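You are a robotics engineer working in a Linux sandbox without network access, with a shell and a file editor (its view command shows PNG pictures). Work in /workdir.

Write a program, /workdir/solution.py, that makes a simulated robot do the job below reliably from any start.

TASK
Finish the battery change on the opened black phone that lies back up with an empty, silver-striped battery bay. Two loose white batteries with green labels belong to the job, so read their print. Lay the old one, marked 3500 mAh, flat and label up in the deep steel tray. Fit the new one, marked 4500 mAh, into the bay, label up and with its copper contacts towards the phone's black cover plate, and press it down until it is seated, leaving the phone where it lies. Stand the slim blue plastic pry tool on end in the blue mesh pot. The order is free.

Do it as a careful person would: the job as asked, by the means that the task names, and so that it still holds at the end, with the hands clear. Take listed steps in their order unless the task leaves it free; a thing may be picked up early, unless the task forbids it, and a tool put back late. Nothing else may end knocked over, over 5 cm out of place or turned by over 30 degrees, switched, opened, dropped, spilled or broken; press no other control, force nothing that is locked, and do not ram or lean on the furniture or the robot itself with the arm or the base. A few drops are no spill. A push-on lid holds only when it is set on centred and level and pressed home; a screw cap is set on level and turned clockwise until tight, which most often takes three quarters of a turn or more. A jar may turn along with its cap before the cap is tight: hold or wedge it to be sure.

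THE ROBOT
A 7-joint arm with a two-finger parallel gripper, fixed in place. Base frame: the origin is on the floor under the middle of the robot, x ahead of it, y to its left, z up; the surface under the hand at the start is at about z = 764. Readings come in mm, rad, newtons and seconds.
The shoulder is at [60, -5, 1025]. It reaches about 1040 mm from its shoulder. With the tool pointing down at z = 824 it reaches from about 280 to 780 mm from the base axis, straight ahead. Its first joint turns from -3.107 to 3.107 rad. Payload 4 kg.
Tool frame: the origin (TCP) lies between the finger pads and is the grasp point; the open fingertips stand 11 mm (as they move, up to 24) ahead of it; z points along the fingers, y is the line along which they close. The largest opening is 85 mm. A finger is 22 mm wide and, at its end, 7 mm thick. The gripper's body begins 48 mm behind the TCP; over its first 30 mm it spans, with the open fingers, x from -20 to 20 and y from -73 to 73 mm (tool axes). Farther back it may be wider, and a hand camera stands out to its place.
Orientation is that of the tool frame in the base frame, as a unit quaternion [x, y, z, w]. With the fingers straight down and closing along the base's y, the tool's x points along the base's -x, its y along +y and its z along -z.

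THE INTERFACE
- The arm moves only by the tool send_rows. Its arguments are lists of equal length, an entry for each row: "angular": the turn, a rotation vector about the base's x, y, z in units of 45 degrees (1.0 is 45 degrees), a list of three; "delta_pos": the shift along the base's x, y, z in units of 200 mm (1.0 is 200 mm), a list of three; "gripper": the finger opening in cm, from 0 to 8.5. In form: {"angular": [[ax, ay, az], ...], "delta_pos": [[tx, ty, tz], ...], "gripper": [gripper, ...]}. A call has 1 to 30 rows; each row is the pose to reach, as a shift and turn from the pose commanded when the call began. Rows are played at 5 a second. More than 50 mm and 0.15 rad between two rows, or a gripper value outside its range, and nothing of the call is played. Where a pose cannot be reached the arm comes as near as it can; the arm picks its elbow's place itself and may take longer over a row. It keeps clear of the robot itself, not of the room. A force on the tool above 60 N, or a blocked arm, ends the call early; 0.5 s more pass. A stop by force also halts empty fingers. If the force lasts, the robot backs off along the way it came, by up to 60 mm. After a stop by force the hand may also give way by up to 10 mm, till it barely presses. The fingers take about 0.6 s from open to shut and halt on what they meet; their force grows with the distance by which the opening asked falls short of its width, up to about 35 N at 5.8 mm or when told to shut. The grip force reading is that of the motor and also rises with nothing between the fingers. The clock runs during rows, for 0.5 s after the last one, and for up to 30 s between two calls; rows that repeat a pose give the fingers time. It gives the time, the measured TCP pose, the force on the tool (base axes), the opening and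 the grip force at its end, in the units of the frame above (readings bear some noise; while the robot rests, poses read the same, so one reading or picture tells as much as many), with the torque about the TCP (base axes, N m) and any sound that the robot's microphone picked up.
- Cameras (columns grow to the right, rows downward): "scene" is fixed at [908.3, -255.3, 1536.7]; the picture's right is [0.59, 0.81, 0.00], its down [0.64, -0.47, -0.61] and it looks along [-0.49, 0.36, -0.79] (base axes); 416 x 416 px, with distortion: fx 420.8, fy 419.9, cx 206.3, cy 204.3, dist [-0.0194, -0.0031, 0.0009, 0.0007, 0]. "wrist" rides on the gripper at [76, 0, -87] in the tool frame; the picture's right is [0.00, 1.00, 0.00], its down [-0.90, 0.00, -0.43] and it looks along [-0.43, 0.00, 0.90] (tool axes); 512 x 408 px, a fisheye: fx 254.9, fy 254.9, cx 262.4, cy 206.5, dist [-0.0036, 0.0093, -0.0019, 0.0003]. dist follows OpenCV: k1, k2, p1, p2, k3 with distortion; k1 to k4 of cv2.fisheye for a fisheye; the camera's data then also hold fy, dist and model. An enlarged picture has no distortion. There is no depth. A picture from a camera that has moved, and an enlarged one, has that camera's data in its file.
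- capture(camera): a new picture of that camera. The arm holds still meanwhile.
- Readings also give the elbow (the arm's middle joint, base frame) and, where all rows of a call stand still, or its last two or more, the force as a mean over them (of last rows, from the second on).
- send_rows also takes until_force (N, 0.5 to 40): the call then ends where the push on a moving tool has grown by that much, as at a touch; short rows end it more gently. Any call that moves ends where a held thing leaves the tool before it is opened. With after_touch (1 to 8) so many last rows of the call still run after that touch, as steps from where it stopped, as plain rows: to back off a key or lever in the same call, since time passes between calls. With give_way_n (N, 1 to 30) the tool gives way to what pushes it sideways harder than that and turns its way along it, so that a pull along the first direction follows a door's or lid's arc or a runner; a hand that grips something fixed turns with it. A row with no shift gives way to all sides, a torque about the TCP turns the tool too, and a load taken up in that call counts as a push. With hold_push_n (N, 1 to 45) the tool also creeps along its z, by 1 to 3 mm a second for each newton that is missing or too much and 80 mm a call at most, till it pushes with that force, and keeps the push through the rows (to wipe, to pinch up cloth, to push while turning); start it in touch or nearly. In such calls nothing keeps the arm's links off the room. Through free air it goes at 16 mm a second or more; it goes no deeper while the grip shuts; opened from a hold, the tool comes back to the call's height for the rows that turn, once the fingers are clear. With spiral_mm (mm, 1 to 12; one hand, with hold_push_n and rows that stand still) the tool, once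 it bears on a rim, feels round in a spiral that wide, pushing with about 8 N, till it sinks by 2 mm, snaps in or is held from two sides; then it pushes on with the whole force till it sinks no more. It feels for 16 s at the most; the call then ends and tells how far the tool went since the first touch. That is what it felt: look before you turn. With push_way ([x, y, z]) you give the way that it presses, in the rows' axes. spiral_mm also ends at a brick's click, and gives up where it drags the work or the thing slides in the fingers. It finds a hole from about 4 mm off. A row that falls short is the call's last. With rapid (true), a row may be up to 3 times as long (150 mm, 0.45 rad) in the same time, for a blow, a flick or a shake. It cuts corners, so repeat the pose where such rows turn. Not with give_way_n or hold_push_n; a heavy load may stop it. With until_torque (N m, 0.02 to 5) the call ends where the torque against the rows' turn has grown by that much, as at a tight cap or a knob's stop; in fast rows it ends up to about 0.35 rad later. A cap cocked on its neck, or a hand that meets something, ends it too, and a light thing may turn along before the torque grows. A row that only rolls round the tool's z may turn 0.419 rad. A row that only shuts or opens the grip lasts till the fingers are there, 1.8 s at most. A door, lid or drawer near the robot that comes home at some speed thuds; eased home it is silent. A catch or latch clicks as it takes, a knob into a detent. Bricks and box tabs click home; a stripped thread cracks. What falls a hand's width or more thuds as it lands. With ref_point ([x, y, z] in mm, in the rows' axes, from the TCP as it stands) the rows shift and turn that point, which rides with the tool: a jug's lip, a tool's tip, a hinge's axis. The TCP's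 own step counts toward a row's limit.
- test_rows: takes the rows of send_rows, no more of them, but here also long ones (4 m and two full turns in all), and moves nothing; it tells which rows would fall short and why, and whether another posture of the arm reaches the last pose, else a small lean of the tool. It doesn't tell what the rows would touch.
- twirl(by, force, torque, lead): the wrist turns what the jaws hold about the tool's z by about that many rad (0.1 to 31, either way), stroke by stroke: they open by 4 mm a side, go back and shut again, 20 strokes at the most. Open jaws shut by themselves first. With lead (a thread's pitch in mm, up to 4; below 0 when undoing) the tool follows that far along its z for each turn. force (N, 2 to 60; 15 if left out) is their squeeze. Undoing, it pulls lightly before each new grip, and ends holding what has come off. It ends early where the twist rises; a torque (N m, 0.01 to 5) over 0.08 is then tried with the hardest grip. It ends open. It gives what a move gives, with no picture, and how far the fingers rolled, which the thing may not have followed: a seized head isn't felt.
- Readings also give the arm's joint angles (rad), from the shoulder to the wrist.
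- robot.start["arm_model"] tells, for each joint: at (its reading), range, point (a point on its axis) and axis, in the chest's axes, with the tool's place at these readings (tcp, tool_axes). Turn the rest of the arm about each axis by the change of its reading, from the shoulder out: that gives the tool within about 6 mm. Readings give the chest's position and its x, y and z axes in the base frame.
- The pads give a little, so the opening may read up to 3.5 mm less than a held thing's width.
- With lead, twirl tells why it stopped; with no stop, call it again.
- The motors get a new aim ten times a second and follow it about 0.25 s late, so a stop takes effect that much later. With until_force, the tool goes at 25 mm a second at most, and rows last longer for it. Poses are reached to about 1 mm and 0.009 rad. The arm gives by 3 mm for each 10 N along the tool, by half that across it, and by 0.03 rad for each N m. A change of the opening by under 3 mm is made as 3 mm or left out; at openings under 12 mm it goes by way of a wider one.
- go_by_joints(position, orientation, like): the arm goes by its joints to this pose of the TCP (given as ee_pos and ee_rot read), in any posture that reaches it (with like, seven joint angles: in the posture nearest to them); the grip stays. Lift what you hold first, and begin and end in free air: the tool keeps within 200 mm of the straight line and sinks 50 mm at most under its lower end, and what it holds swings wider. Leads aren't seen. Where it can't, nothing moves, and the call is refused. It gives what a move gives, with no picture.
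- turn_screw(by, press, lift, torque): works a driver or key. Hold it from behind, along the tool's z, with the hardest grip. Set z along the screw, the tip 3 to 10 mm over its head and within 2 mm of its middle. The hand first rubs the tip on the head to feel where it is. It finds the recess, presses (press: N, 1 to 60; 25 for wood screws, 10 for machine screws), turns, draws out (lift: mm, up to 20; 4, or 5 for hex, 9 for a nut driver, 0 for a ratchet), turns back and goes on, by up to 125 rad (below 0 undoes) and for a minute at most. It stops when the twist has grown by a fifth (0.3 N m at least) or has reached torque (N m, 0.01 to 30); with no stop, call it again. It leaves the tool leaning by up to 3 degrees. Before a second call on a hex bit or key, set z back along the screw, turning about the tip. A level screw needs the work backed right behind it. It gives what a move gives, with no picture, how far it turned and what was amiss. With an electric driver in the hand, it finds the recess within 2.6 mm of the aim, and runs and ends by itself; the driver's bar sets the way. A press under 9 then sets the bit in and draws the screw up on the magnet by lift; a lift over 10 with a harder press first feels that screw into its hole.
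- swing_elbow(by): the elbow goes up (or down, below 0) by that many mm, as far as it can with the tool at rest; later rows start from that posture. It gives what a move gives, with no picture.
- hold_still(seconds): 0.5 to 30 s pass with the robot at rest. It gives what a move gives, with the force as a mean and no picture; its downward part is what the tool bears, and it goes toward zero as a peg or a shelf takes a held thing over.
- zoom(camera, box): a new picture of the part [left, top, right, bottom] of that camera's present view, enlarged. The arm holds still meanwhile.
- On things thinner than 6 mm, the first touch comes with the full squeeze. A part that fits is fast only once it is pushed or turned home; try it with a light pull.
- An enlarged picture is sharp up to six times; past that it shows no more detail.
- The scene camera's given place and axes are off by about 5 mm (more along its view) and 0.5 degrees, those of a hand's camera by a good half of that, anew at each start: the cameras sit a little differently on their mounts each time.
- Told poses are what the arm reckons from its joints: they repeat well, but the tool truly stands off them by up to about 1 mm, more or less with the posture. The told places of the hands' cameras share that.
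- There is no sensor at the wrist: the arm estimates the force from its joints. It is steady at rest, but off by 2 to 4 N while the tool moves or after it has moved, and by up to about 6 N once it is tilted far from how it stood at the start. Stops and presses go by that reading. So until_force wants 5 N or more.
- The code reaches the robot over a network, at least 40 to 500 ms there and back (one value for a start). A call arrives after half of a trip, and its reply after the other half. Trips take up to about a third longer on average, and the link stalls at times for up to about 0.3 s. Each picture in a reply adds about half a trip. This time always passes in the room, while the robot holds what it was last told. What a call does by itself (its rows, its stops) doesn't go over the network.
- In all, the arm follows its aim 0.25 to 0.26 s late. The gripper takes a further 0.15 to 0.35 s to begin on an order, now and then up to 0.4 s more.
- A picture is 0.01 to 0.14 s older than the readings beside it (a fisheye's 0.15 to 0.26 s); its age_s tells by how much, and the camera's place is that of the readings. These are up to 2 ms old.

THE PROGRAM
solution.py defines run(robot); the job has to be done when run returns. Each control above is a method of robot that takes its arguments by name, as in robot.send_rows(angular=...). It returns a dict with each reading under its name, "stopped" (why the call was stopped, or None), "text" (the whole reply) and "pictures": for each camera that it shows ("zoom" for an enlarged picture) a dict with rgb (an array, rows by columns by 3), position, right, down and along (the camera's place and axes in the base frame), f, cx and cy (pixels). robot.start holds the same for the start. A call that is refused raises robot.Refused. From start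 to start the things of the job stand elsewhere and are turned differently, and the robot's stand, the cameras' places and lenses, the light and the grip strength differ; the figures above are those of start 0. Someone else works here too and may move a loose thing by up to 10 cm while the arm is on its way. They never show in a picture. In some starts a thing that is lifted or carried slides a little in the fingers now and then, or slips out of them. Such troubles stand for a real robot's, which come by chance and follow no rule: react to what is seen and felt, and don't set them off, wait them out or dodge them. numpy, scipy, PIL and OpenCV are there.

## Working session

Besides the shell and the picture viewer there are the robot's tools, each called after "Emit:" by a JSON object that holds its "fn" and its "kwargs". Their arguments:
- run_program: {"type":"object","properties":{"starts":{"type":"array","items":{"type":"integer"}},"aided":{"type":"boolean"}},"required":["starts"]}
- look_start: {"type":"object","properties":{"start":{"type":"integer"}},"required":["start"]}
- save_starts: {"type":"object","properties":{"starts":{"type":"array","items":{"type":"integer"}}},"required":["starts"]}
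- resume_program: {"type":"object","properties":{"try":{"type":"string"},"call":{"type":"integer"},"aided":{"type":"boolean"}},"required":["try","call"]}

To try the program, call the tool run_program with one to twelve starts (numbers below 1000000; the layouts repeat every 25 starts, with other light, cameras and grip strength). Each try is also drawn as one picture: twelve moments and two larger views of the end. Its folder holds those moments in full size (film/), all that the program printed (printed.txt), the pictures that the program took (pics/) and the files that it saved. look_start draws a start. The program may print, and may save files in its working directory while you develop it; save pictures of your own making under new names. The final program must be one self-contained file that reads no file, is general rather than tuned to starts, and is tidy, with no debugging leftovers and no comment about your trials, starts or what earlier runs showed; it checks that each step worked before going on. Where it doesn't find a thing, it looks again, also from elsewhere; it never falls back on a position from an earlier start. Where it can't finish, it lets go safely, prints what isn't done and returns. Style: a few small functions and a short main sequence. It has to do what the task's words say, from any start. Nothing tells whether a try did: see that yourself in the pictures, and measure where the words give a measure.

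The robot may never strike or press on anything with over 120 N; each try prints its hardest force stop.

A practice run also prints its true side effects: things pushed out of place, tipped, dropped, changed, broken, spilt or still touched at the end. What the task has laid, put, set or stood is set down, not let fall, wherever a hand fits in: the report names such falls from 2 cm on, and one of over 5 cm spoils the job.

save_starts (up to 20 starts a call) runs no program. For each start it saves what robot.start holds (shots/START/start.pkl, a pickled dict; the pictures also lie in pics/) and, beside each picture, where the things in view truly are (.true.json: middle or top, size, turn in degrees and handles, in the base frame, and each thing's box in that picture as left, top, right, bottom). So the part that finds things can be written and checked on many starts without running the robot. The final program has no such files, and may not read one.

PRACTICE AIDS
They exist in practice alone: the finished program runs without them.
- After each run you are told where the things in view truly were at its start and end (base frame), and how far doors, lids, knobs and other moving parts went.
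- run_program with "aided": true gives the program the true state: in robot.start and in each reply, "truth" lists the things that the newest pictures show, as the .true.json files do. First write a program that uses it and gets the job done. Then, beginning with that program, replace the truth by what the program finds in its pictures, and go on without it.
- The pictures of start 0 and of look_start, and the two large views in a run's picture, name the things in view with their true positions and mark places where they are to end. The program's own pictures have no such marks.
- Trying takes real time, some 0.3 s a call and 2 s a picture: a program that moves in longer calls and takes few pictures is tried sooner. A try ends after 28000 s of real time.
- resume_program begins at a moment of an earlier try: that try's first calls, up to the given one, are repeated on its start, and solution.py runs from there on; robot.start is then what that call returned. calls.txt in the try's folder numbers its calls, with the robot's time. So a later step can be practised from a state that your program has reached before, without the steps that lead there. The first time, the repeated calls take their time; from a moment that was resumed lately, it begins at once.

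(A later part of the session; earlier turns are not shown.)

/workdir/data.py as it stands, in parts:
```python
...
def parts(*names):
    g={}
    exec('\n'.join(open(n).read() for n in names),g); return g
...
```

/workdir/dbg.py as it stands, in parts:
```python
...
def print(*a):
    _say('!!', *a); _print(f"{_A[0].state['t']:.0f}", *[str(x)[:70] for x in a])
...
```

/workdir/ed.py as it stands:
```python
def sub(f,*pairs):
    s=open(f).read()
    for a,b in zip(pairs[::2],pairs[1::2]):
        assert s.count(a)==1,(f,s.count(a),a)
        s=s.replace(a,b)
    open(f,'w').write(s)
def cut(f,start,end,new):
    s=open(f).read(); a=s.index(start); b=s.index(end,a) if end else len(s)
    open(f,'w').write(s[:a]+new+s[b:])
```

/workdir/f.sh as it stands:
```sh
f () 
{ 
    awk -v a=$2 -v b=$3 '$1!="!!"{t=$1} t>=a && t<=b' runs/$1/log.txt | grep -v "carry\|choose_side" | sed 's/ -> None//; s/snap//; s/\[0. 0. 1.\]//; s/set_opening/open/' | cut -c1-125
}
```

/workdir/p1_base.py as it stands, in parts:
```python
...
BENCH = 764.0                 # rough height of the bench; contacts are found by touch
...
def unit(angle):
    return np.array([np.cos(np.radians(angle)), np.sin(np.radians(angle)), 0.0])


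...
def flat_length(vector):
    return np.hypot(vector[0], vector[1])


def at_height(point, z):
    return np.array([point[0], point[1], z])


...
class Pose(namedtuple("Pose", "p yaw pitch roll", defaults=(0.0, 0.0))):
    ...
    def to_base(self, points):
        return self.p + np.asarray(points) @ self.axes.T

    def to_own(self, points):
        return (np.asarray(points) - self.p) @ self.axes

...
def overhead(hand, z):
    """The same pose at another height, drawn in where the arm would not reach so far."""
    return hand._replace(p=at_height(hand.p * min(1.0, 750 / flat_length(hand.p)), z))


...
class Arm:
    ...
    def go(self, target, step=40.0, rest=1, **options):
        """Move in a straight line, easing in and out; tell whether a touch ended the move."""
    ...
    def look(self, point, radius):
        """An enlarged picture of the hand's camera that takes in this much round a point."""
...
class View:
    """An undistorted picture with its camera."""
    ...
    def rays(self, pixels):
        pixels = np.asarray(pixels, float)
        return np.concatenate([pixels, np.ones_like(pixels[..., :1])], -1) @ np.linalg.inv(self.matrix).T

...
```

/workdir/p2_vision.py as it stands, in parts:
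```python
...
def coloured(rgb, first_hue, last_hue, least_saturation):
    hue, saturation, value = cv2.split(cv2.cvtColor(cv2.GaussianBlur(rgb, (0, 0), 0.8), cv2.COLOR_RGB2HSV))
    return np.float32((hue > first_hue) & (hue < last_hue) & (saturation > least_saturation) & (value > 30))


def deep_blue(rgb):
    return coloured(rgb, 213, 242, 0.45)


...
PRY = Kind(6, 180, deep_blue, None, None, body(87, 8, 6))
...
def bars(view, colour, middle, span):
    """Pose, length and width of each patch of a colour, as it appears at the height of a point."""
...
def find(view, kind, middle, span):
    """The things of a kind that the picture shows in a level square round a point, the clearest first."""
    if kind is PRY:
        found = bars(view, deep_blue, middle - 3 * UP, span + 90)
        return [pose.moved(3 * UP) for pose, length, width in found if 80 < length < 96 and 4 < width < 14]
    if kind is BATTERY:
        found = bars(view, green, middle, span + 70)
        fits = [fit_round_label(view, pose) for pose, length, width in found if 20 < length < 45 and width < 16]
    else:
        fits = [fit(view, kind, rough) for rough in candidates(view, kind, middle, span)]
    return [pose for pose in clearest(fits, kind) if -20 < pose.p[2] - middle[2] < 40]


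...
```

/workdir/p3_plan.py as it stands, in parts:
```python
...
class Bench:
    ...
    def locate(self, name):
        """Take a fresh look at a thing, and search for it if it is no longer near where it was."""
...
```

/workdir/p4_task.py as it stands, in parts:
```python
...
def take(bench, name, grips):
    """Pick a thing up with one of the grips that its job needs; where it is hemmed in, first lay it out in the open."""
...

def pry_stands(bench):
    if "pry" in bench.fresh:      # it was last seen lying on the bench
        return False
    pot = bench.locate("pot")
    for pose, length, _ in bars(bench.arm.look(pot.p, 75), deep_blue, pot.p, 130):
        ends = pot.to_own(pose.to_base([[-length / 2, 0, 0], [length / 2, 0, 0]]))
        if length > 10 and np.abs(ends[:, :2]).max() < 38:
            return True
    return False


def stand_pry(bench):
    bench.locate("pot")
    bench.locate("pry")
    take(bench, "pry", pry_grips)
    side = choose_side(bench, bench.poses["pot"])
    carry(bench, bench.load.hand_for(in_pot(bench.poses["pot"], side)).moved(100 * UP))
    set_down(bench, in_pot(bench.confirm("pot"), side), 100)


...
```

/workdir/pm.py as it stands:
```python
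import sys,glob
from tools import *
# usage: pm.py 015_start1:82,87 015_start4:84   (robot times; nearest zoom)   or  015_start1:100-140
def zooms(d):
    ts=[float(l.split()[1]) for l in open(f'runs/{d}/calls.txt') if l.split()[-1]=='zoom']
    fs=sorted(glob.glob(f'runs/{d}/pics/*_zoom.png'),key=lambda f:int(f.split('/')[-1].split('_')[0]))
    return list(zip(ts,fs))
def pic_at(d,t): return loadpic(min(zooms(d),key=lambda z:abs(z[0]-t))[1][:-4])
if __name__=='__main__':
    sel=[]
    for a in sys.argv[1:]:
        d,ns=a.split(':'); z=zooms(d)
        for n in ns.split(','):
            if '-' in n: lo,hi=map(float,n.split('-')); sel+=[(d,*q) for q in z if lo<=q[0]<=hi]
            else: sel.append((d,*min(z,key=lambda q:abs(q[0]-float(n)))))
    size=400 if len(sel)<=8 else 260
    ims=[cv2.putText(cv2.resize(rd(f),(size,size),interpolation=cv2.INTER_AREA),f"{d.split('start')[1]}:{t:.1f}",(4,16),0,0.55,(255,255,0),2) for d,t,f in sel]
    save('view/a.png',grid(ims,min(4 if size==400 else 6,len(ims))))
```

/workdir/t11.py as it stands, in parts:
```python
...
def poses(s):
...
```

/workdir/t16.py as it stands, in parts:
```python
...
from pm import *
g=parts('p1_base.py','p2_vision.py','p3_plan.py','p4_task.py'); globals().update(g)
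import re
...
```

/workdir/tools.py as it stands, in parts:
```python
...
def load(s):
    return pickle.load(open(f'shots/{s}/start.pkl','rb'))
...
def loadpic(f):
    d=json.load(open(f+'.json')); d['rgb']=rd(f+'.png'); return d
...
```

```bash
cd /workdir; python - <<'E'
from ed import *
sub('p2_vision.py','''def deep_blue(rgb):
    return coloured(rgb, 213, 242, 0.45)''','''def deep_blue(rgb, least_saturation=0.3):
    return coloured(rgb, 213, 242, least_saturation)''')
sub('p2_vision.py','if 80 < length < 96 and','if 77 < length < 98 and')
cut('p4_task.py','def pry_stands','    take(bench, "pry"','''def pry_stands(bench):
    pot = bench.locate("pot")
    if "pry" in bench.fresh and flat_length(bench.poses["pry"].p - pot.p) > 40:      # it lies on the bench
        return False
    for pose, length, _ in bars(bench.arm.look(pot.p, 75), partial(deep_blue, least_saturation=0.45), pot.p, 130):
        ends = pot.to_own(pose.to_base([[-length / 2, 0, 0], [length / 2, 0, 0]]))
        if length > 10 and np.abs(ends[:, :2]).max() < 38:
            return True
    return False


def stand_pry(bench):
    bench.locate("pry")
''')
E
sh build.sh; python t16.py; cat > t18.py <<'E'
# false pry detections in all overlook pictures
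from data import parts
from pm import *
g=parts('p1_base.py','p2_vision.py','p3_plan.py','p4_task.py'); globals().update(g)
np.set_printoptions(suppress=True,precision=0)
import re
for f in sorted(glob.glob('runs/019*/log.txt')+glob.glob('runs/017*/log.txt')):
    d=f[5:-8]; out=set()
    for t,fn in zooms(d):
        p=loadpic(fn[:-4])
        if p['position'][2]<1000: continue
        v=View(p); r=v.rays([p['rgb'].shape[1]/2,p['rgb'].shape[0]/2]); c=v.eye+r*(773-v.eye[2])/r[2]
        for q in find(v,PRY,c,600): out.add(tuple((np.round(q.p[:2]/10)*10).astype(int).tolist()))
    print(d,out)
E
python t18.py
```

```text
994 final.py
015_start1 l87x9 c87x8 l85x8 c86x8
015_start4 l86x7 c83x8 l86x7 c86x8
015_start6 l87x8 c90x8 l88x8 c90x8
016_start1
016_start10
016_start3
016_start5
017_start10 l83x7 c83x7 l85x7 c84x7
017_start20 l87x8 c88x8 l87x8 l87x8 c89x8 l86x8 c88x8
017_start5 l87x9 c87x8 l85x11 c84x9
019_start10 l83x7 c83x7 l83x7 c83x7
019_start11 l86x8 X85x8 l87x8 c91x8 l87x7 c89x8
019_start16 l84x8 c84x8
019_start20 l87x8 c88x8 l91x12 c88x9
019_start21 l88x8 c90x8
019_start8 l85x8 c86x8
017_start10 {(500, 30), (480, 60), (500, 20), (490, 20)}
017_start20 {(780, 60), (720, -30), (710, -60)}
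017_start5 {(740, 90), (710, 120)}
019_start10 {(500, 30), (490, 30), (500, 20), (490, 20), (480, 60)}
019_start11 {(700, -40), (690, 0)}
019_start16 {(670, 0)}
019_start20 {(650, 230), (710, -60)}
019_start21 {(680, 140), (690, 140)}
019_start8 {(670, 70), (670, 80)}
```

Emit:
{"fn": "run_program", "kwargs": {"starts": [32,34,37,38,39,40]}}

```text
start 32: the program ran to its end; ended at 265 s after 155 calls; force stops 0; side effects: none; picture: runs/021_start32/film.png
truly, at the start (base frame, mm): old 3500 mAh battery middle [544.0, 191.0, 766.0], turned -45.0 degrees; inside of the steel wash tray top [387.0, 135.0, 767.0], turned -78.0 degrees; smartphone middle [559.0, 50.0, 770.0], turned -45.0 degrees; pry tool middle [589.0, -39.0, 770.0], turned 167.0 degrees; blue tool pot top [658.0, -148.0, 767.0], turned -45.0 degrees; steel wash tray middle [387.0, 135.0, 779.0], turned -78.0 degrees; small work mat top [587.0, 2.0, 767.0], turned -45.0 degrees; board shield middle [593.0, 84.0, 773.0], turned -45.0 degrees; mesh tool pot middle [658.0, -148.0, 808.0], turned -45.0 degrees; shallow bench drawer middle [513.0, 107.0, 707.0], slid to 0.0 (shut 0.0, open 270.0); new 4500 mAh battery middle [676.0, 19.0, 769.0], turned -45.0 degrees; heat button middle [327.0, 287.0, 819.0], slid to -0.0 (shut 0.0, open 2.0); spare parts box middle [730.0, 262.0, 1024.0], turned -45.0 degrees; vacuum button middle [328.0, 285.0, 792.0], slid to -0.0 (shut 0.0, open 2.0); spare parts box middle [663.0, 327.0, 1024.0], turned -44.0 degrees; spare parts box middle [733.0, 264.0, 997.0], turned -46.0 degrees
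truly, at the end (base frame, mm): old 3500 mAh battery middle [387.0, 135.0, 770.0], turned -78.0 degrees; inside of the steel wash tray top [387.0, 135.0, 767.0], turned -78.0 degrees; smartphone middle [559.0, 50.0, 770.0], turned -45.0 degrees; pry tool middle [670.0, -130.0, 811.0], turned -29.0 degrees; blue tool pot top [658.0, -148.0, 767.0], turned -45.0 degrees; mesh tool pot middle [658.0, -148.0, 808.0], turned -45.0 degrees; small work mat top [587.0, 2.0, 767.0], turned -45.0 degrees; new 4500 mAh battery middle [546.0, 37.0, 772.0], turned -44.0 degrees; board shield middle [593.0, 84.0, 773.0], turned -45.0 degrees; bent tweezers middle [799.0, -69.0, 765.0], turned -36.0 degrees; bent tweezer leg middle [805.0, -70.0, 765.0], turned to -0.0 degrees (shut 0.0, open 5.0); display frame middle [810.0, -176.0, 767.0], turned -32.0 degrees; thick usb plug middle [800.0, -240.0, 774.0], turned 25.0 degrees; shallow bench drawer middle [513.0, 107.0, 707.0], slid to 0.0 (shut 0.0, open 270.0); crumpled tissue middle [846.0, -17.0, 773.0], its own corners [[808.0, -22.0, 764.0], [852.0, -50.0, 765.0], [886.0, -13.0, 772.0], [843.0, 17.0, 768.0]], 86% lying open; steel wash tray middle [387.0, 135.0, 779.0], turned -78.0 degrees
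truly, parts that move: shallow bench drawer slides from 0 (shut) to 270 (open) mm: 0 at the start, 0 to 0 on the way, 0 at the end; heat button slides from 0 (shut) to 2 (open) mm: -0 at the start, -0 to -0 on the way, -0 at the end; vacuum button slides from 0 (shut) to 2 (open) mm: -0 at the start, -0 to -0 on the way, -0 at the end; earbud case lid turns from 0 (shut) to 100 (open) degrees: -0 at the start, -0 to -0 on the way, -0 at the end; white phone charging port slides from 0 (shut) to 0 (open) mm: 0 at the start, 0 to 0 on the way, 0 at the end; white phone power key slides from 0 (shut) to 0 (open) mm: -0 at the start, -0 to -0 on the way, -0 at the end; bent tweezer leg turns from 0 (shut) to 5 (open) degrees: -0 at the start, -0 to -0 on the way, -0 at the end; minus key slides from 0 (shut) to 2 (open) mm: -0 at the start, -0 to -0 on the way, -0 at the end
263 all done

start 34: the program ran to its end; ended at 468 s after 276 calls; force stops 0; side effects: none; picture: runs/021_start34/film.png
truly, at the start (base frame, mm): old 3500 mAh battery middle [580.0, 368.0, 766.0], turned -45.0 degrees; inside of the steel wash tray top [424.0, 294.0, 767.0], turned -116.0 degrees; smartphone middle [594.0, 227.0, 770.0], turned -45.0 degrees; pry tool middle [640.0, 132.0, 770.0], turned -5.0 degrees; blue tool pot top [693.0, 29.0, 767.0], turned -45.0 degrees; steel wash tray middle [424.0, 294.0, 779.0], turned -116.0 degrees; vacuum button middle [364.0, 462.0, 792.0], slid to -0.0 (shut 0.0, open 2.0); phone back cover middle [259.0, 445.0, 767.0], turned -45.0 degrees; perforated silicone pad middle [386.0, 569.0, 863.0], turned -45.0 degrees; usb plug middle [432.0, 464.0, 767.0], turned -57.0 degrees; earbud case lid middle [463.0, 486.0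, 779.0], turned to -0.0 degrees (shut 0.0, open 100.0); earbud case middle [463.0, 486.0, 767.0], turned -45.0 degrees; spare parts box middle [628.0, 576.0, 1021.0], turned -44.0 degrees; screen separator middle [431.0, 609.0, 814.0], turned -45.0 degrees; jar lid middle [591.0, 540.0, 847.0], turned -45.0 degrees; spare parts box middle [629.0, 580.0, 996.0], turned -45.0 degrees
truly, at the end (base frame, mm): old 3500 mAh battery middle [425.0, 294.0, 770.0], turned -116.0 degrees; inside of the steel wash tray top [424.0, 294.0, 767.0], turned -116.0 degrees; smartphone middle [595.0, 226.0, 770.0], turned -45.0 degrees; pry tool middle [707.0, 43.0, 811.0], turned 135.0 degrees; blue tool pot top [693.0, 29.0, 767.0], turned -45.0 degrees; white phone charging port middle [539.0, 171.0, 771.0], slid to 0.0 (shut 0.0, open 0.0); new 4500 mAh battery middle [582.0, 214.0, 772.0], turned -45.0 degrees; steel wash tray middle [424.0, 294.0, 779.0], turned -116.0 degrees; tiny screw middle [592.0, 267.0, 773.0], turned -45.0 degrees; small work mat top [623.0, 179.0, 767.0], turned -45.0 degrees; tiny screw middle [635.0, 223.0, 773.0], turned -45.0 degrees; white phone power key middle [635.0, 214.0, 771.0], slid to -0.0 (shut 0.0, open 0.0); sim tray middle [614.0, 277.0, 771.0], turned 45.0 degrees; board shield middle [629.0, 261.0, 773.0], turned -45.0 degrees; shallow bench drawer middle [548.0, 284.0, 707.0], slid to 0.0 (shut 0.0, open 270.0); mesh tool pot middle [693.0, 29.0, 808.0], turned -45.0 degrees
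truly, parts that move: vacuum button slides from 0 (shut) to 2 (open) mm: -0 at the start, -0 to -0 on the way, -0 at the end; earbud case lid turns from 0 (shut) to 100 (open) degrees: -0 at the start, -0 to -0 on the way, -0 at the end; shallow bench drawer slides from 0 (shut) to 270 (open) mm: 0 at the start, 0 to 0 on the way, 0 at the end; white phone charging port slides from 0 (shut) to 0 (open) mm: 0 at the start, 0 to 0 on the way, 0 at the end; white phone power key slides from 0 (shut) to 0 (open) mm: -0 at the start, -0 to -0 on the way, -0 at the end; bent tweezer leg turns from 0 (shut) to 5 (open) degrees: -0 at the start, -0 to -0 on the way, -0 at the end; heat button slides from 0 (shut) to 2 (open) mm: -0 at the start, -0 to -0 on the way, -0 at the end; ninety degree key slides from 0 (shut) to 2 (open) mm: -0 at the start, -0 to -0 on the way, -0 at the end
52 trouble: stopped in row 5: the held thing left the tool
85 trouble: stopped in row 5: the held thing left the tool
117 trouble: stopped in row 6: the held thing left the tool
150 trouble: stopped in row 5: the held thing left the tool
183 trouble: stopped in row 5: the held thing left the tool
368 trouble: stopped in row 6: the held thing left the tool
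401 trouble: stopped in row 6: the held thing left the tool
467 all done

start 37: the program ran to its end; ended at 204 s after 120 calls; force stops 0; side effects: none; picture: runs/021_start37/film.png
truly, at the start (base frame, mm): old 3500 mAh battery middle [580.0, 227.0, 766.0], turned -45.0 degrees; inside of the steel wash tray top [454.0, 147.0, 767.0], turned -133.0 degrees; smartphone middle [594.0, 85.0, 770.0], turned -45.0 degrees; pry tool middle [639.0, -51.0, 770.0], turned -54.0 degrees; blue tool pot top [693.0, -113.0, 767.0], turned -45.0 degrees; perforated silicone pad middle [386.0, 427.0, 863.0], turned -45.0 degrees; heat button middle [362.0, 322.0, 819.0], slid to -0.0 (shut 0.0, open 2.0); vacuum button middle [364.0, 321.0, 792.0], slid to -0.0 (shut 0.0, open 2.0); phone back cover middle [259.0, 304.0, 767.0], turned -45.0 degrees; screen separator middle [432.0, 468.0, 814.0], turned -45.0 degrees; long usb lead middle [217.0, 523.0, 836.0]; usb plug middle [432.0, 323.0, 767.0], turned -57.0 degrees; earbud case lid middle [464.0, 344.0, 779.0], turned to -0.0 degrees (shut 0.0, open 100.0); spare parts box middle [628.0, 435.0, 1021.0], turned -44.0 degrees; separator cord middle [466.0, 517.0, 836.0]; wristwatch middle [464.0, 628.0, 1031.0], turned -45.0 degrees
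truly, at the end (base frame, mm): old 3500 mAh battery middle [455.0, 147.0, 770.0], turned 47.0 degrees; inside of the steel wash tray top [454.0, 147.0, 767.0], turned -133.0 degrees; smartphone middle [594.0, 85.0, 770.0], turned -45.0 degrees; pry tool middle [708.0, -99.0, 811.0], turned 135.0 degrees; blue tool pot top [693.0, -113.0, 767.0], turned -45.0 degrees; mesh tool pot middle [693.0, -113.0, 808.0], turned -45.0 degrees; small work mat top [622.0, 37.0, 767.0], turned -45.0 degrees; new 4500 mAh battery middle [581.0, 72.0, 772.0], turned -45.0 degrees; board shield middle [629.0, 120.0, 773.0], turned -45.0 degrees; bent tweezers middle [834.0, -34.0, 765.0], turned -36.0 degrees; display frame middle [845.0, -141.0, 767.0], turned -32.0 degrees; bent tweezer leg middle [841.0, -35.0, 765.0], turned to -0.0 degrees (shut 0.0, open 5.0); thick usb plug middle [835.0, -205.0, 774.0], turned 25.0 degrees; steel wash tray middle [454.0, 147.0, 779.0], turned -133.0 degrees; shallow bench drawer middle [548.0, 143.0, 707.0], slid to 0.0 (shut 0.0, open 270.0); crumpled tissue middle [881.0, 18.0, 773.0], its own corners [[843.0, 14.0, 764.0], [887.0, -15.0, 765.0], [921.0, 22.0, 772.0], [878.0, 53.0, 768.0]], 86% lying open
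truly, parts that move: heat button slides from 0 (shut) to 2 (open) mm: -0 at the start, -0 to -0 on the way, -0 at the end; vacuum button slides from 0 (shut) to 2 (open) mm: -0 at the start, -0 to -0 on the way, -0 at the end; earbud case lid turns from 0 (shut) to 100 (open) degrees: -0 at the start, -0 to -0 on the way, -0 at the end; shallow bench drawer slides from 0 (shut) to 270 (open) mm: 0 at the start, 0 to 0 on the way, 0 at the end; white phone charging port slides from 0 (shut) to 0 (open) mm: 0 at the start, 0 to 0 on the way, -0 at the end; white phone power key slides from 0 (shut) to 0 (open) mm: -0 at the start, -0 to -0 on the way, -0 at the end; bent tweezer leg turns from 0 (shut) to 5 (open) degrees: -0 at the start, -0 to -0 on the way, -0 at the end
203 all done

start 38: the program ran to its end; ended at 1147 s after 2479 calls; force stops 0; side effects: none; picture: runs/021_start38/film.png
truly, at the start (base frame, mm): old 3500 mAh battery middle [615.0, 333.0, 766.0], turned -45.0 degrees; inside of the steel wash tray top [459.0, 258.0, 767.0], turned -82.0 degrees; smartphone middle [643.0, 202.0, 770.0], turned -48.0 degrees; pry tool middle [640.0, 68.0, 770.0], turned 154.0 degrees; blue tool pot top [728.0, -7.0, 767.0], turned -45.0 degrees; mesh tool pot middle [728.0, -7.0, 808.0], turned -45.0 degrees; small work mat top [658.0, 143.0, 767.0], turned -45.0 degrees; steel wash tray middle [459.0, 258.0, 779.0], turned -82.0 degrees
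truly, at the end (base frame, mm): old 3500 mAh battery middle [615.0, 333.0, 766.0], turned -45.0 degrees; inside of the steel wash tray top [459.0, 258.0, 767.0], turned -82.0 degrees; smartphone middle [644.0, 202.0, 770.0], turned -48.0 degrees; pry tool middle [744.0, 5.0, 811.0], turned -49.0 degrees; blue tool pot top [728.0, -7.0, 767.0], turned -45.0 degrees; steel wash tray middle [459.0, 258.0, 779.0], turned -82.0 degrees; earbud case lid middle [499.0, 450.0, 779.0], turned to -0.0 degrees (shut 0.0, open 100.0); board shield middle [680.0, 235.0, 773.0], turned -48.0 degrees; usb plug middle [468.0, 429.0, 767.0], turned -57.0 degrees; jar lid middle [626.0, 505.0, 847.0], turned -45.0 degrees; earbud case middle [499.0, 450.0, 767.0], turned -45.0 degrees; spare parts box middle [734.0, 469.0, 1024.0], turned -44.0 degrees; spare parts box middle [737.0, 471.0, 970.0], turned -45.0 degrees; spare parts box middle [737.0, 472.0, 997.0], turned -44.0 degrees; shallow bench drawer middle [584.0, 249.0, 707.0], slid to 0.0 (shut 0.0, open 270.0); spare parts box middle [672.0, 538.0, 970.0], turned -44.0 degrees
truly, parts that move: heat button slides from 0 (shut) to 2 (open) mm: -0 at the start, -0 to -0 on the way, -0 at the end; vacuum button slides from 0 (shut) to 2 (open) mm: -0 at the start, -0 to -0 on the way, -0 at the end; white phone power key slides from 0 (shut) to 0 (open) mm: -0 at the start, -0 to -0 on the way, -0 at the end; shallow bench drawer slides from 0 (shut) to 270 (open) mm: 0 at the start, 0 to 0 on the way, 0 at the end; earbud case lid turns from 0 (shut) to 100 (open) degrees: -0 at the start, -0 to -0 on the way, -0 at the end; white phone charging port slides from 0 (shut) to 0 (open) mm: 0 at the start, 0 to 0 on the way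, 0 at the end; bent tweezer leg turns from 0 (shut) to 5 (open) degrees: -0 at the start, -0 to -0 on the way, -0 at the end; sixty degree key slides from 0 (shut) to 2 (open) mm: -0 at the start, -0 to -0 on the way, -0 at the end
19 trouble: a pose is out of the arm's reach
30 trouble: a pose is out of the arm's reach
41 trouble: a pose is out of the arm's reach
76 trouble: a pose is out of the arm's reach
120 trouble: a pose is out of the arm's reach
167 trouble: a pose is out of the arm's reach
214 trouble: a pose is out of the arm's reach
230 trouble: there is no free place for old
265 trouble: there is no free place for old
302 trouble: there is no free place for old
337 trouble: there is no free place for old
508 trouble: a pose is out of the arm's reach
554 trouble: a pose is out of the arm's reach
602 trouble: a pose is out of the arm's reach
648 trouble: a pose is out of the arm's reach
665 trouble: there is no free place for old
702 trouble: there is no free place for old
738 trouble: there is no free place for old
775 trouble: there is no free place for old
846 trouble: a pose is out of the arm's reach
892 trouble: a pose is out of the arm's reach
940 trouble: a pose is out of the arm's reach
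989 trouble: a pose is out of the arm's reach
1006 trouble: there is no free place for old
1041 trouble: there is no free place for old
1077 trouble: there is no free place for old
1113 trouble: there is no free place for old
1147 not done: the new battery is not seated in the bay
not done: the old b

start 39: the program ran to its end; ended at 247 s after 142 calls; force stops 0; side effects: none; picture: runs/021_start39/film.png
truly, at the start (base frame, mm): old 3500 mAh battery middle [474.0, 333.0, 766.0], turned -45.0 degrees; inside of the steel wash tray top [302.0, 272.0, 767.0], turned -115.0 degrees; smartphone middle [473.0, 202.0, 770.0], turned -48.0 degrees; pry tool middle [517.0, 44.0, 770.0], turned -39.0 degrees; blue tool pot top [587.0, -7.0, 767.0], turned -45.0 degrees; board shield middle [509.0, 234.0, 773.0], turned -48.0 degrees; small work mat top [516.0, 143.0, 767.0], turned -45.0 degrees; steel wash tray middle [302.0, 272.0, 779.0], turned -115.0 degrees; spare parts box middle [659.0, 403.0, 1024.0], turned -45.0 degrees; spare parts box middle [662.0, 405.0, 997.0], turned -46.0 degrees; spare parts box middle [592.0, 469.0, 1024.0], turned -44.0 degrees; spare parts box middle [661.0, 407.0, 970.0], turned -45.0 degrees; spare parts box middle [595.0, 472.0, 997.0], turned -44.0 degrees; new 4500 mAh battery middle [605.0, 160.0, 769.0], turned -45.0 degrees; spare parts box middle [595.0, 471.0, 970.0], turned -45.0 degrees; spare parts box middle [727.0, 336.0, 1024.0], turned -44.0 degrees
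truly, at the end (base frame, mm): old 3500 mAh battery middle [302.0, 272.0, 770.0], turned -115.0 degrees; inside of the steel wash tray top [302.0, 272.0, 767.0], turned -115.0 degrees; smartphone middle [473.0, 202.0, 770.0], turned -48.0 degrees; pry tool middle [604.0, 5.0, 811.0], turned 121.0 degrees; blue tool pot top [587.0, -7.0, 767.0], turned -45.0 degrees; mesh tool pot middle [587.0, -7.0, 808.0], turned -45.0 degrees; small work mat top [516.0, 143.0, 767.0], turned -45.0 degrees; new 4500 mAh battery middle [460.0, 190.0, 772.0], turned -48.0 degrees; board shield middle [510.0, 235.0, 773.0], turned -48.0 degrees; display frame middle [739.0, -35.0, 767.0], turned -32.0 degrees; thick usb plug middle [729.0, -99.0, 774.0], turned 25.0 degrees; bent tweezers middle [728.0, 72.0, 765.0], turned -36.0 degrees; bent tweezer leg middle [735.0, 71.0, 765.0], turned to -0.0 degrees (shut 0.0, open 5.0); shallow bench drawer middle [442.0, 249.0, 707.0], slid to 0.0 (shut 0.0, open 270.0); crumpled tissue middle [775.0, 124.0, 773.0], its own corners [[737.0, 120.0, 764.0], [781.0, 91.0, 765.0], [815.0, 128.0, 772.0], [772.0, 159.0, 768.0]], 86% lying open; steel wash tray middle [302.0, 272.0, 779.0], turned -115.0 degrees
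truly, parts that move: shallow bench drawer slides from 0 (shut) to 270 (open) mm: 0 at the start, 0 to 0 on the way, 0 at the end; heat button slides from 0 (shut) to 2 (open) mm: -0 at the start, -0 to -0 on the way, -0 at the end; vacuum button slides from 0 (shut) to 2 (open) mm: -0 at the start, -0 to -0 on the way, -0 at the end; earbud case lid turns from 0 (shut) to 100 (open) degrees: -0 at the start, -0 to -0 on the way, -0 at the end; white phone charging port slides from 0 (shut) to 0 (open) mm: 0 at the start, 0 to 0 on the way, 0 at the end; white phone power key slides from 0 (shut) to 0 (open) mm: -0 at the start, -0 to -0 on the way, -0 at the end; bent tweezer leg turns from 0 (shut) to 5 (open) degrees: -0 at the start, -0 to -0 on the way, -0 at the end
127 trouble: stopped in row 4: the held thing left the tool
245 all done

start 40: the program ran to its end; ended at 308 s after 193 calls; force stops 0; side effects: none; picture: runs/021_start40/film.png
truly, at the start (base frame, mm): old 3500 mAh battery middle [580.0, 368.0, 766.0], turned -45.0 degrees; inside of the steel wash tray top [424.0, 339.0, 767.0], turned 45.0 degrees; smartphone middle [594.0, 226.0, 770.0], turned -45.0 degrees; pry tool middle [616.0, 86.0, 770.0], turned -112.0 degrees; blue tool pot top [702.0, 37.0, 767.0], turned -142.0 degrees; heat button middle [362.0, 464.0, 819.0], slid to -0.0 (shut 0.0, open 2.0); phone back cover middle [259.0, 445.0, 767.0], turned -45.0 degrees; vacuum button middle [364.0, 462.0, 792.0], slid to -0.0 (shut 0.0, open 2.0); perforated silicone pad middle [386.0, 568.0, 863.0], turned -46.0 degrees; steel wash tray middle [424.0, 339.0, 779.0], turned 45.0 degrees; usb plug middle [432.0, 464.0, 767.0], turned -57.0 degrees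; earbud case lid middle [464.0, 485.0, 779.0], turned to -0.0 degrees (shut 0.0, open 100.0); long usb lead middle [217.0, 664.0, 836.0]; earbud case middle [464.0, 485.0, 767.0], turned -45.0 degrees; screen separator middle [432.0, 609.0, 814.0], turned -45.0 degrees; separator cord middle [466.0, 659.0, 836.0]
truly, at the end (base frame, mm): old 3500 mAh battery middle [419.0, 337.0, 770.0], turned -135.0 degrees; inside of the steel wash tray top [424.0, 339.0, 767.0], turned 45.0 degrees; smartphone middle [594.0, 226.0, 770.0], turned -45.0 degrees; pry tool middle [720.0, 53.0, 811.0], turned 129.0 degrees; blue tool pot top [703.0, 37.0, 767.0], turned -141.0 degrees; mesh tool pot middle [703.0, 37.0, 808.0], turned -141.0 degrees; small work mat top [622.0, 178.0, 767.0], turned -45.0 degrees; new 4500 mAh battery middle [581.0, 214.0, 772.0], turned -45.0 degrees; board shield middle [629.0, 261.0, 773.0], turned -45.0 degrees; display frame middle [845.0, 0.0, 767.0], turned -32.0 degrees; bent tweezers middle [834.0, 107.0, 765.0], turned -36.0 degrees; thick usb plug middle [835.0, -64.0, 774.0], turned 25.0 degrees; bent tweezer leg middle [841.0, 107.0, 765.0], turned to -0.0 degrees (shut 0.0, open 5.0); crumpled tissue middle [881.0, 159.0, 773.0], its own corners [[843.0, 155.0, 764.0], [887.0, 126.0, 765.0], [921.0, 163.0, 772.0], [878.0, 194.0, 768.0]], 86% lying open; shallow bench drawer middle [548.0, 284.0, 707.0], slid to 0.0 (shut 0.0, open 270.0); rubber sheet middle [911.0, -42.0, 762.0], turned -45.0 degrees
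truly, parts that move: heat button slides from 0 (shut) to 2 (open) mm: -0 at the start, -0 to -0 on the way, -0 at the end; vacuum button slides from 0 (shut) to 2 (open) mm: -0 at the start, -0 to -0 on the way, -0 at the end; earbud case lid turns from 0 (shut) to 100 (open) degrees: -0 at the start, -0 to -0 on the way, -0 at the end; shallow bench drawer slides from 0 (shut) to 270 (open) mm: 0 at the start, 0 to 0 on the way, 0 at the end; white phone charging port slides from 0 (shut) to 0 (open) mm: 0 at the start, 0 to 0 on the way, 0 at the end; white phone power key slides from 0 (shut) to 0 (open) mm: -0 at the start, -0 to -0 on the way, -0 at the end; bent tweezer leg turns from 0 (shut) to 5 (open) degrees: -0 at the start, -0 to -0 on the way, -0 at the end
118 trouble: stopped in row 8: the held thing left the tool
250 trouble: stopped in row 12: the held thing left the tool
307 all done
```

```bash
cd /workdir
source f.sh; head -32 runs/021_start38/log.txt | cut -c1-140; echo; f 021_start34 38 215 | grep -v "locate\|new_is"; f 021_start34 355 440 | grep -v "locate\|new_is"
```

```text
12 locate phone -> [633.6 192.1 777.4] 42.3 0.0 -0.0 
16 confirm phone -> [634.2 192.  775.4] 42.3 0.0 -0.0 
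!! trouble: a pose is out of the arm's reach
24 locate phone -> [633.3 191.7 777.4] 42.3 0.0 -0.0 
27 confirm phone -> [634.4 191.7 775.1] 42.2 0.0 -0.0 
!! trouble: a pose is out of the arm's reach
35 locate phone -> [633.2 191.3 777.5] 42.3 0.0 -0.0 
38 confirm phone -> [633.9 192.3 774.8] 42.3 0.0 -0.0 
!! trouble: a pose is out of the arm's reach
46 locate new -> [750.5 161.5 774.5] 45.1 -0.9 0.7 
46 new_is_in_bay -> False [  65.9 -100.    -1.8] 2.8 -0.9 0.7
46 choose_grip new 3 -> [755.7 166.7 789. ] -134.9 12.0 0.0 open 68 
57 confirm new -> [745.  156.3 770.6] 45.0 -0.3 -0.1 
65 touch 22 [0. 0. 1.] -> True hand [750.3 161.1 786.1] -134.9 12.3 0.1 w 68.0 F [-0.4 -1.3 -1.1] 
69 set_opening 51.50000000000001 -> None hand [749.9 162.  788.4] -135.2 12.1 0.2 w 60.0 F [-3.4 -1.   4.1] 
73 measure -> None in hand [ 10.    0.9 -16.6] -179.9 11.9 0.0 w 60.0
!! trouble: a pose is out of the arm's reach
80 carry [749.9 162.  803.4] -135.2 12.1 0.2 -> None 
82 touch 30 -> True hand [750.  161.6 788.6] -134.9 12.4 0.2 w 60.0 F [-1.4 -1.2 -0.8] 
84 set_opening 68.5 -> None hand [750.  161.6 788.7] -134.9 12.4 0.2 w 68.8 F [-1.3 -1.4 -1.4] 
93 locate new -> [751.7 161.7 774.4] 45.3 -0.9 0.6 
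93 new_is_in_bay -> False [  66.6 -100.7   -2. ] 3.0 -0.9 0.6
93 choose_grip new 3 -> [756.9 166.9 788.8] -134.7 12.0 0.0 open 68 
104 confirm new -> [746.  156.7 770.4] 45.2 -0.3 -0.1 
109 touch 22 [0. 0. 1.] -> True hand [751.7 162.1 786. ] -134.6 11.7 0.0 w 68.8 F [-0.6 -0.8  0.6] 
112 set_opening 51.50000000000001 -> None hand [752.8 161.9 788.6] -134.7 12.0 0.2 w 60.0 F [-1.1 -1.9  3.5] 
117 measure -> None in hand [ 11.8   0.7 -16.2] 179.8 12.0 -0.4 w 60.0
!! trouble: a pose is out of the arm's reach
123 carry [752.8 161.9 803.6] -134.7 12.0 0.2 -> None 
126 touch 30 -> True hand [752.7 162.4 788.5] -134.4 11.9 0.1 w 60.0 F [-1.5 -0.8 -1.4] 
128 set_opening 68.5 -> None hand [752.7 162.4 788.5] -134.4 11.9 0.1 w 68.8 F [-1.  -1.  -1.8] 
137 locate new -> [753.1 161.2 774.7] 45.3 -0.6 0.7 

45 touch 22  -> True hand [710.4 195.2 783.2] -135.0 -0.0 -0.3 w 69.2 F [-0.5  0.3  3.2] 
48 open 51.50000000000001 hand [712.2 194.4 785.8] -135.1 0.1 -0.1 w 60.1 F [-0.9 -0.2  6.6] 
!! trouble: stopped in row 5: the held thing left the tool
59 choose_grip new 3 -> [709.8 195.3 785. ] -135.0 0.0 0.0 open 68 
68 confirm new -> [710.8 194.9 770. ] 45.0 -0.3 0.3 
75 touch 22  -> True hand [710.9 194.4 783.5] -135.0 0.0 0.0 w 68.8 F [-0.9  0.3  3.3] 
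78 open 51.50000000000001 hand [710.9 196.5 785.7] -135.3 0.0 0.0 w 60.1 F [-1.8  1.2  6.9] 
82 measure in hand [  0.5   0.2 -16.1] 179.9 -0.5 0.2 w 60.1
!! trouble: stopped in row 5: the held thing left the tool
92 choose_grip new 3 -> [673.6 225.1 789.4] -131.5 -0.4 -8.3 open 68 
102 confirm new -> [673.6 225.3 774. ] 48.5 -0.3 8.2 
110 touch 17 [ 0.1 -0.1  1. ] -> True hand [674.8 223.5 788.4] -131.9 0.1 -7.8 w 68.4 F [-0.8  0.6  3.3] 
112 open 51.50000000000001 hand [677.5 221.4 789.8] -132.0 0.3 -7.5 w 60.1 F [ 1.1 -1.4  5.3] 
!! trouble: stopped in row 6: the held thing left the tool
124 choose_grip new 3 -> [674.  224.1 789. ] -132.0 -0.2 -8.2 open 68 
133 confirm new -> [673.6 225.  774.5] 48.1 -0.3 8.1 
141 touch 17 [ 0.1 -0.1  1. ] -> True hand [674.9 223.8 788.5] -132.4 0.6 -8.0 w 68.4 F [1.2 0.2 4.6] 
144 open 51.50000000000001 hand [677.  221.5 790.3] -132.5 0.8 -7.7 w 60.1 F [ 2.1 -1.8  6.3] 
148 measure in hand [  0.3   0.4 -17. ] -179.7 0.3 0.0 w 60.1
!! trouble: stopped in row 5: the held thing left the tool
157 choose_grip old 3 -> [579.  367.6 782.1] -135.2 0.0 0.0 open 68 
167 confirm old -> [579.5 367.5 767. ] 45.0 -0.4 0.3 
175 touch 22  -> True hand [579.6 367.4 780.6] -135.3 0.0 -0.1 w 68.4 F [-1.  -0.6  4. ] 
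178 open 51.50000000000001 hand [580.1 368.2 783. ] -135.3 0.3 -0.0 w 60.1 F [-0.4  0.   7.3] 
182 measure in hand [  1.    0.4 -16.2] -179.8 -0.2 0.4 w 60.1
!! trouble: stopped in row 5: the held thing left the tool
191 choose_grip old 3 -> [578.6 366.5 782.1] 43.9 0.0 0.0 open 68 
196 confirm old -> [579.4 367.4 767.6] 43.9 0.5 -0.1 
204 touch 22  -> True hand [579.1 366.9 780.5] 44.2 -0.1 -0.0 w 68.8 F [0.6 0.3 2.1] 
207 open 51.50000000000001 hand [579.9 367.6 783. ] 44.2 -0.3 0.0 w 60.1 F [-0.5 -0.5  6. ] 
211 measure in hand [  0.2   0.3 -15.9] -0.1 0.6 0.0 w 60.1
357 touch 22  -> True hand [631.8 260.9 789.5] -134.8 -0.2 -0.6 w 68.8 F [ 0.5 -1.   3.1] 
360 open 51.50000000000001 hand [633.8 260.8 792.5] -134.7 0.1 -0.2 w 60.1 F [0.1 0.9 7.4] 
364 measure in hand [ -0.    0.2 -15.9] 179.9 -0.3 -0.8 w 60.1
366 confirm phone -> [581.4 214.4 773. ] 44.7 0.0 0.0 
!! trouble: stopped in row 6: the held thing left the tool
375 choose_grip new 3 -> [582.  217.5 791.9] -135.4 0.0 0.0 open 68 
384 confirm new -> [582.4 217.4 777.1] 44.7 -0.5 0.3 
392 touch 22  -> True hand [582.5 216.8 789.8] -135.3 -0.1 -0.1 w 69.2 F [-0.1 -0.6  3.6] 
395 open 51.50000000000001 hand [583.3 217.  792.2] -135.4 0.3 -0.0 w 60.1 F [ 0.3 -2.5  8. ] 
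399 measure in hand [  0.5   0.3 -15.9] -180.0 -0.6 0.4 w 60.1
!! trouble: stopped in row 6: the held thing left the tool
409 choose_grip new 3 -> [627.3 262.1 792.5] -134.9 0.0 0.0 open 68 
419 confirm new -> [627.9 262.  777.4] 45.2 -0.3 1.0 
424 touch 22  -> True hand [628.4 261.6 788.5] -135.0 -0.1 -0.1 w 68.4 F [ 0.6 -0.4  2. ] 
427 open 51.50000000000001 hand [628.9 262.6 792.6] -134.8 0.3 -0.0 w 60.1 F [ 1.3 -1.5  8.6] 
431 measure in hand [  0.9   0.2 -15.9] 179.8 -0.3 0.9 w 60.1
434 confirm phone -> [582.4 213.9 773.4] 44.9 0.0 -0.0 
436 measure in hand [  0.9   0.2 -15.8] 179.8 -0.3 0.9 w 60.1
440 touch 30 -> True hand [583.  214.8 793.1] -134.8 -0.4 1.0 w 60.1 F [0.6 0.2 1.4] 
```

```bash
cd /workdir; python - <<'E'
from tools import *
import os
for s in range(40):
    if os.path.exists(f'shots/{s}/start.pkl'):
        d=load(s); print(s,d['ee_pos'],d['joint angles'],d['elbow'])
E
grep -v "!!" runs/021_start38/log.txt | awk '$1>215 && $1<232' | cut -c1-120
```

```text
0 [474.2, 205.6, 1005.0] [0.026, 0.483, -0.674, 1.475, 0.307, 1.288, 2.41] [252.1, -2.0, 1399.1]
1 [381.2, 277.6, 1027.1] [0.565, 0.309, -0.195, 1.559, 0.063, 1.281, 2.37] [169.7, 62.9, 1426.1]
2 [467.8, 276.5, 1022.7] [0.419, 0.478, -0.284, 1.328, 0.131, 1.353, 2.442] [238.0, 73.0, 1399.1]
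3 [501.2, -157.6, 1014.9] [0.14, 0.466, 0.757, 1.464, -0.321, 1.339, -2.503] [252.0, 20.0, 1398.9]
4 [258.5, 380.5, 988.1] [1.093, 0.339, 0.007, 1.637, -0.002, 1.166, 2.058] [129.0, 122.0, 1421.9]
5 [543.2, -9.2, 982.3] [-0.562, 0.644, -0.949, 1.438, 0.527, 1.326, 2.724] [265.9, -138.9, 1364.0]
6 [530.7, -116.7, 1001.1] [0.222, 0.52, 0.764, 1.435, -0.361, 1.33, -2.58] [269.2, 40.1, 1388.3]
7 [536.8, -83.9, 1037.3] [0.269, 0.485, 0.735, 1.353, -0.321, 1.422, -2.688] [254.9, 45.9, 1394.9]
8 [446.9, 83.2, 1082.7] [-0.613, 0.447, -1.258, 1.485, 0.424, 1.515, 2.503] [199.1, -109.0, 1407.2]
9 [460.0, 3.8, 1054.9] [-0.84, 0.768, -1.676, 1.546, 0.766, 1.66, 2.351] [243.0, -221.8, 1332.0]
10 [445.8, 310.8, 1040.9] [0.621, 0.461, -0.089, 1.279, 0.04, 1.405, 2.436] [214.8, 103.8, 1402.0]
11 [541.1, 46.6, 1015.1] [-0.431, 0.606, -0.934, 1.367, 0.483, 1.407, 2.649] [271.0, -105.0, 1374.0]
12 [406.6, -247.5, 1087.7] [-0.33, 0.278, 0.405, 1.414, -0.108, 1.473, -2.41] [169.2, -44.2, 1429.1]
13 [424.4, 170.9, 1027.3] [-0.066, 0.318, -0.675, 1.616, 0.206, 1.279, 2.499] [187.1, -15.1, 1425.9]
14 [504.2, -42.8, 1056.0] [0.286, 0.353, 0.562, 1.438, -0.188, 1.405, -2.864] [204.0, 35.7, 1418.9]
15 [506.2, -66.8, 998.4] [0.387, 0.449, 0.812, 1.562, -0.335, 1.274, -2.669] [236.0, 64.1, 1401.9]
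16 [358.1, 328.7, 1036.1] [0.824, 0.335, -0.009, 1.482, 0.002, 1.323, 2.309] [157.9, 98.1, 1422.1]
17 [358.9, 287.9, 998.1] [0.698, 0.302, -0.087, 1.66, 0.03, 1.18, 2.349] [158.8, 75.9, 1426.9]
18 [432.5, 156.1, 1025.1] [-0.093, 0.319, -0.654, 1.618, 0.201, 1.274, 2.545] [186.9, -18.0, 1425.0]
19 [488.9, -250.4, 1041.7] [-0.157, 0.494, 0.634, 1.297, -0.286, 1.438, -2.372] [259.2, -38.1, 1393.8]
20 [303.2, 345.5, 1061.4] [0.934, 0.274, -0.028, 1.485, 0.007, 1.382, 2.18] [132.0, 89.0, 1430.0]
21 [538.4, -77.9, 984.3] [0.271, 0.52, 0.698, 1.473, -0.34, 1.271, -2.679] [266.0, 49.9, 1387.9]
22 [430.7, 161.0, 1064.7] [-0.021, 0.278, -0.569, 1.518, 0.15, 1.389, 2.585] [172.0, -8.9, 1430.0]
23 [535.8, 88.5, 1013.7] [-0.356, 0.62, -0.965, 1.367, 0.506, 1.412, 2.545] [282.0, -91.0, 1370.1]
24 [435.3, -236.3, 1087.9] [-0.099, 0.349, 0.691, 1.363, -0.22, 1.506, -2.367] [206.0, -20.9, 1419.0]
25 [437.9, 141.0, 1025.0] [-0.372, 0.433, -1.058, 1.614, 0.389, 1.323, 2.398] [216.9, -70.1, 1409.1]
26 [255.8, 382.3, 1014.4] [1.093, 0.318, -0.002, 1.578, 0.002, 1.244, 2.047] [125.0, 113.9, 1424.1]
27 [451.5, 86.8, 1087.3] [-0.559, 0.421, -1.171, 1.457, 0.386, 1.518, 2.539] [196.0, -96.2, 1411.0]
28 [536.4, 87.2, 1015.5] [-0.358, 0.618, -0.965, 1.363, 0.504, 1.415, 2.55] [281.9, -92.2, 1371.1]
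29 [506.1, -197.5, 996.8] [-0.021, 0.506, 0.646, 1.433, -0.309, 1.304, -2.456] [267.0, -11.1, 1391.1]
30 [488.1, -74.4, 1005.2] [0.66, 0.651, 1.431, 1.613, -0.649, 1.452, -2.316] [272.1, 151.0, 1356.1]
31 [274.1, 369.3, 1003.8] [1.04, 0.321, -0.002, 1.611, 0.0, 1.21, 2.1] [131.9, 111.9, 1424.2]
32 [419.8, -11.1, 1070.3] [2.046, -0.658, 1.356, 1.676, 0.642, 1.616, 2.429] [185.1, -220.1, 1360.9]
33 [384.4, 327.7, 995.2] [0.695, 0.41, -0.136, 1.511, 0.058, 1.223, 2.302] [192.0, 103.1, 1411.0]
34 [306.5, 287.0, 1086.7] [0.808, 0.162, -0.059, 1.55, 0.009, 1.431, 2.276] [110.0, 45.2, 1440.0]
35 [229.7, 405.4, 1023.1] [1.169, 0.333, -0.002, 1.527, 0.002, 1.279, 1.972] [119.0, 125.0, 1421.8]
36 [387.1, 226.5, 1081.9] [0.283, 0.234, -0.412, 1.496, 0.094, 1.431, 2.443] [153.1, 21.0, 1435.0]
37 [318.9, 331.2, 1072.9] [0.876, 0.265, -0.038, 1.461, 0.01, 1.415, 2.229] [134.0, 81.0, 1430.9]
38 [455.9, -62.8, 1072.1] [2.063, -0.761, 1.388, 1.555, 0.754, 1.707, 2.525] [205.0, -245.8, 1333.9]
39 [419.1, 189.7, 1051.4] [0.017, 0.3, -0.627, 1.548, 0.178, 1.351, 2.48] [181.1, -4.0, 1428.1]
216 carry [755.9 159.5 803.6] -135.1 12.2 0.1 -> None 
219 touch 30 -> True hand [756.1 159.6 788.5] -135.3 12.3 0.1 w 60.0 F [-2.4 -0.8 -0.9] 
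220 set_opening 68.5 -> None hand [756.1 159.5 788.5] -135.3 12.3 0.1 w 68.8 F [-2.5 -1.  -1.7] 
230 locate old -> [618.3 334.8 771.1] 45.1 -0.9 0.7 
230 choose_grip old 3 -> None 
230 choose_grip old 1.5 -> [620.5 337.1 787. ] 45.1 -24.0 0.0 open 67 
```

```bash
cd /workdir; cat p1_base.py > solution.py; cat >> solution.py <<'E'

def run(robot):
    arm = Arm(robot)
    def say(s): print(s, arm.state['t'], arm.state['ee_pos'], arm.state['joint angles'], arm.state['elbow'], arm.state['stopped'])
    print([j['range'] for j in robot.start['arm_model']['joints']] if 'joints' in robot.start['arm_model'] else robot.start['arm_model'])
    arm.go(overhead(arm.hand, BENCH + 350)); say('up')
    arm.go(Pose(at_height(510 * unit(20), BENCH + 350), 20, -15), rest=2); say('over')
    arm.state = robot.swing_elbow(by=300); say('swing')
    try:
        arm.state = robot.go_by_joints(position=arm.state['ee_pos'], orientation=arm.state['ee_rot'], like=[-0.35, 0.3, 0, 1.4, 0, 1.2, 0]); say('joints')
        print(arm.state['text'].split('\n')[-1])
    except robot.Refused as e:
        print('refused', e)
E
```

```text
(no output)
```

Emit:
{"fn": "run_program", "kwargs": {"starts": [38]}}

```text
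start 38: the program ran to its end; ended at 16 s after 4 calls; force stops 0; side effects: none; picture: runs/022_start38/film.png
truly, at the start (base frame, mm): old 3500 mAh battery middle [615.0, 333.0, 766.0], turned -45.0 degrees; inside of the steel wash tray top [459.0, 258.0, 767.0], turned -82.0 degrees; smartphone middle [643.0, 202.0, 770.0], turned -48.0 degrees; pry tool middle [640.0, 68.0, 770.0], turned 154.0 degrees; blue tool pot top [728.0, -7.0, 767.0], turned -45.0 degrees; mesh tool pot middle [728.0, -7.0, 808.0], turned -45.0 degrees; small work mat top [658.0, 143.0, 767.0], turned -45.0 degrees; steel wash tray middle [459.0, 258.0, 779.0], turned -82.0 degrees
truly, at the end (base frame, mm): old 3500 mAh battery middle [615.0, 333.0, 766.0], turned -45.0 degrees; inside of the steel wash tray top [459.0, 258.0, 767.0], turned -82.0 degrees; smartphone middle [643.0, 202.0, 770.0], turned -48.0 degrees; pry tool middle [640.0, 68.0, 770.0], turned 154.0 degrees; blue tool pot top [728.0, -7.0, 767.0], turned -45.0 degrees; steel wash tray middle [459.0, 258.0, 779.0], turned -82.0 degrees; small work mat top [658.0, 143.0, 767.0], turned -45.0 degrees; spare parts box middle [734.0, 469.0, 1024.0], turned -44.0 degrees; board shield middle [679.0, 235.0, 773.0], turned -48.0 degrees; spare parts box middle [800.0, 403.0, 1024.0], turned -45.0 degrees; spare parts box middle [737.0, 472.0, 997.0], turned -44.0 degrees; spare parts box middle [804.0, 405.0, 997.0], turned -46.0 degrees; spare parts box middle [737.0, 471.0, 970.0], turned -45.0 degrees; spare parts box middle [663.0, 541.0, 1021.0], turned -44.0 degrees; spare parts box middle [802.0, 407.0, 970.0], turned -45.0 degrees; shallow bench drawer middle [584.0, 249.0, 707.0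], slid to 0.0 (shut 0.0, open 270.0)
truly, parts that move: heat button slides from 0 (shut) to 2 (open) mm: -0 at the start, -0 to -0 on the way, -0 at the end; vacuum button slides from 0 (shut) to 2 (open) mm: -0 at the start, -0 to -0 on the way, -0 at the end; shallow bench drawer slides from 0 (shut) to 270 (open) mm: 0 at the start, 0 to 0 on the way, 0 at the end
{'at': [2.06368, -0.76079, 1.38684, 1.55474, 0.75451, 1.70728, 2.52549], 'range': [[-3.05433, 3.05433], [-2.19911, 2.19911], [-3.05433, 3.05433], [0.03491, 2.53073], [-3.05433, 3.05433], [-2.04204, 2.04204], [-3.05433, 3.05433]], 'point': [[60.0, 0.0, -128.4], [64.7, 2.5, 0.0], [139.0, -122.2, 152.4], [204.4, -246.5, 309.1], [369.8, -123.9, 342.1], [455.3, -63.1, 356.7], [455.6, -62.9, 189.3]], 'axis': [[0.0, 0.0, 1.0], [-0.881, -0.4732, 0.0], [-0.3262, 0.6074, -0.7244], [-0.4981, 0.5408, 0.6778], [-0.8086, -0.5721, -0.1378], [-0.5775, 0.8164, -0.0009], [-0.0019, -0.0003, 1.0]], 'slides': [False, False, False, False, False, False, False], 'tcp': [455.8, -62.9, 47.2], 'tool_axes': [[-1.0, 0.0005, -0.0019], [0.0005, 1.0, 0.0003], [0.0019, 0.0003, -1.0]]}
up 1.4 [455.4, -62.5, 1113.9] [2.08, -0.719, 1.365, 1.436, 0.726, 1.806, 2.566] [202.0, -233.0, 1345.0] None
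over 7.1 [479.8, 174.2, 1113.8] [2.684, -0.204, 2.143, 1.545, 0.229, 1.225, -0.206] [138.9, -22.0, 1438.1] None
swing 8.0 [479.8, 174.1, 1113.8] [2.684, -0.204, 2.143, 1.545, 0.227, 1.225, -0.206] [138.9, -22.0, 1438.1] None
joints 15.4 [480.2, 174.2, 1113.7] [0.136, 0.161, -0.325, 1.51, 0.091, 1.216, -0.119] [125.1, 3.0, 1440.0] None
chest axes: [[1.0, 0.0, 0.0], [0.0, 1.0, 0.0], [0.0, 0.0, 1.0]]
```

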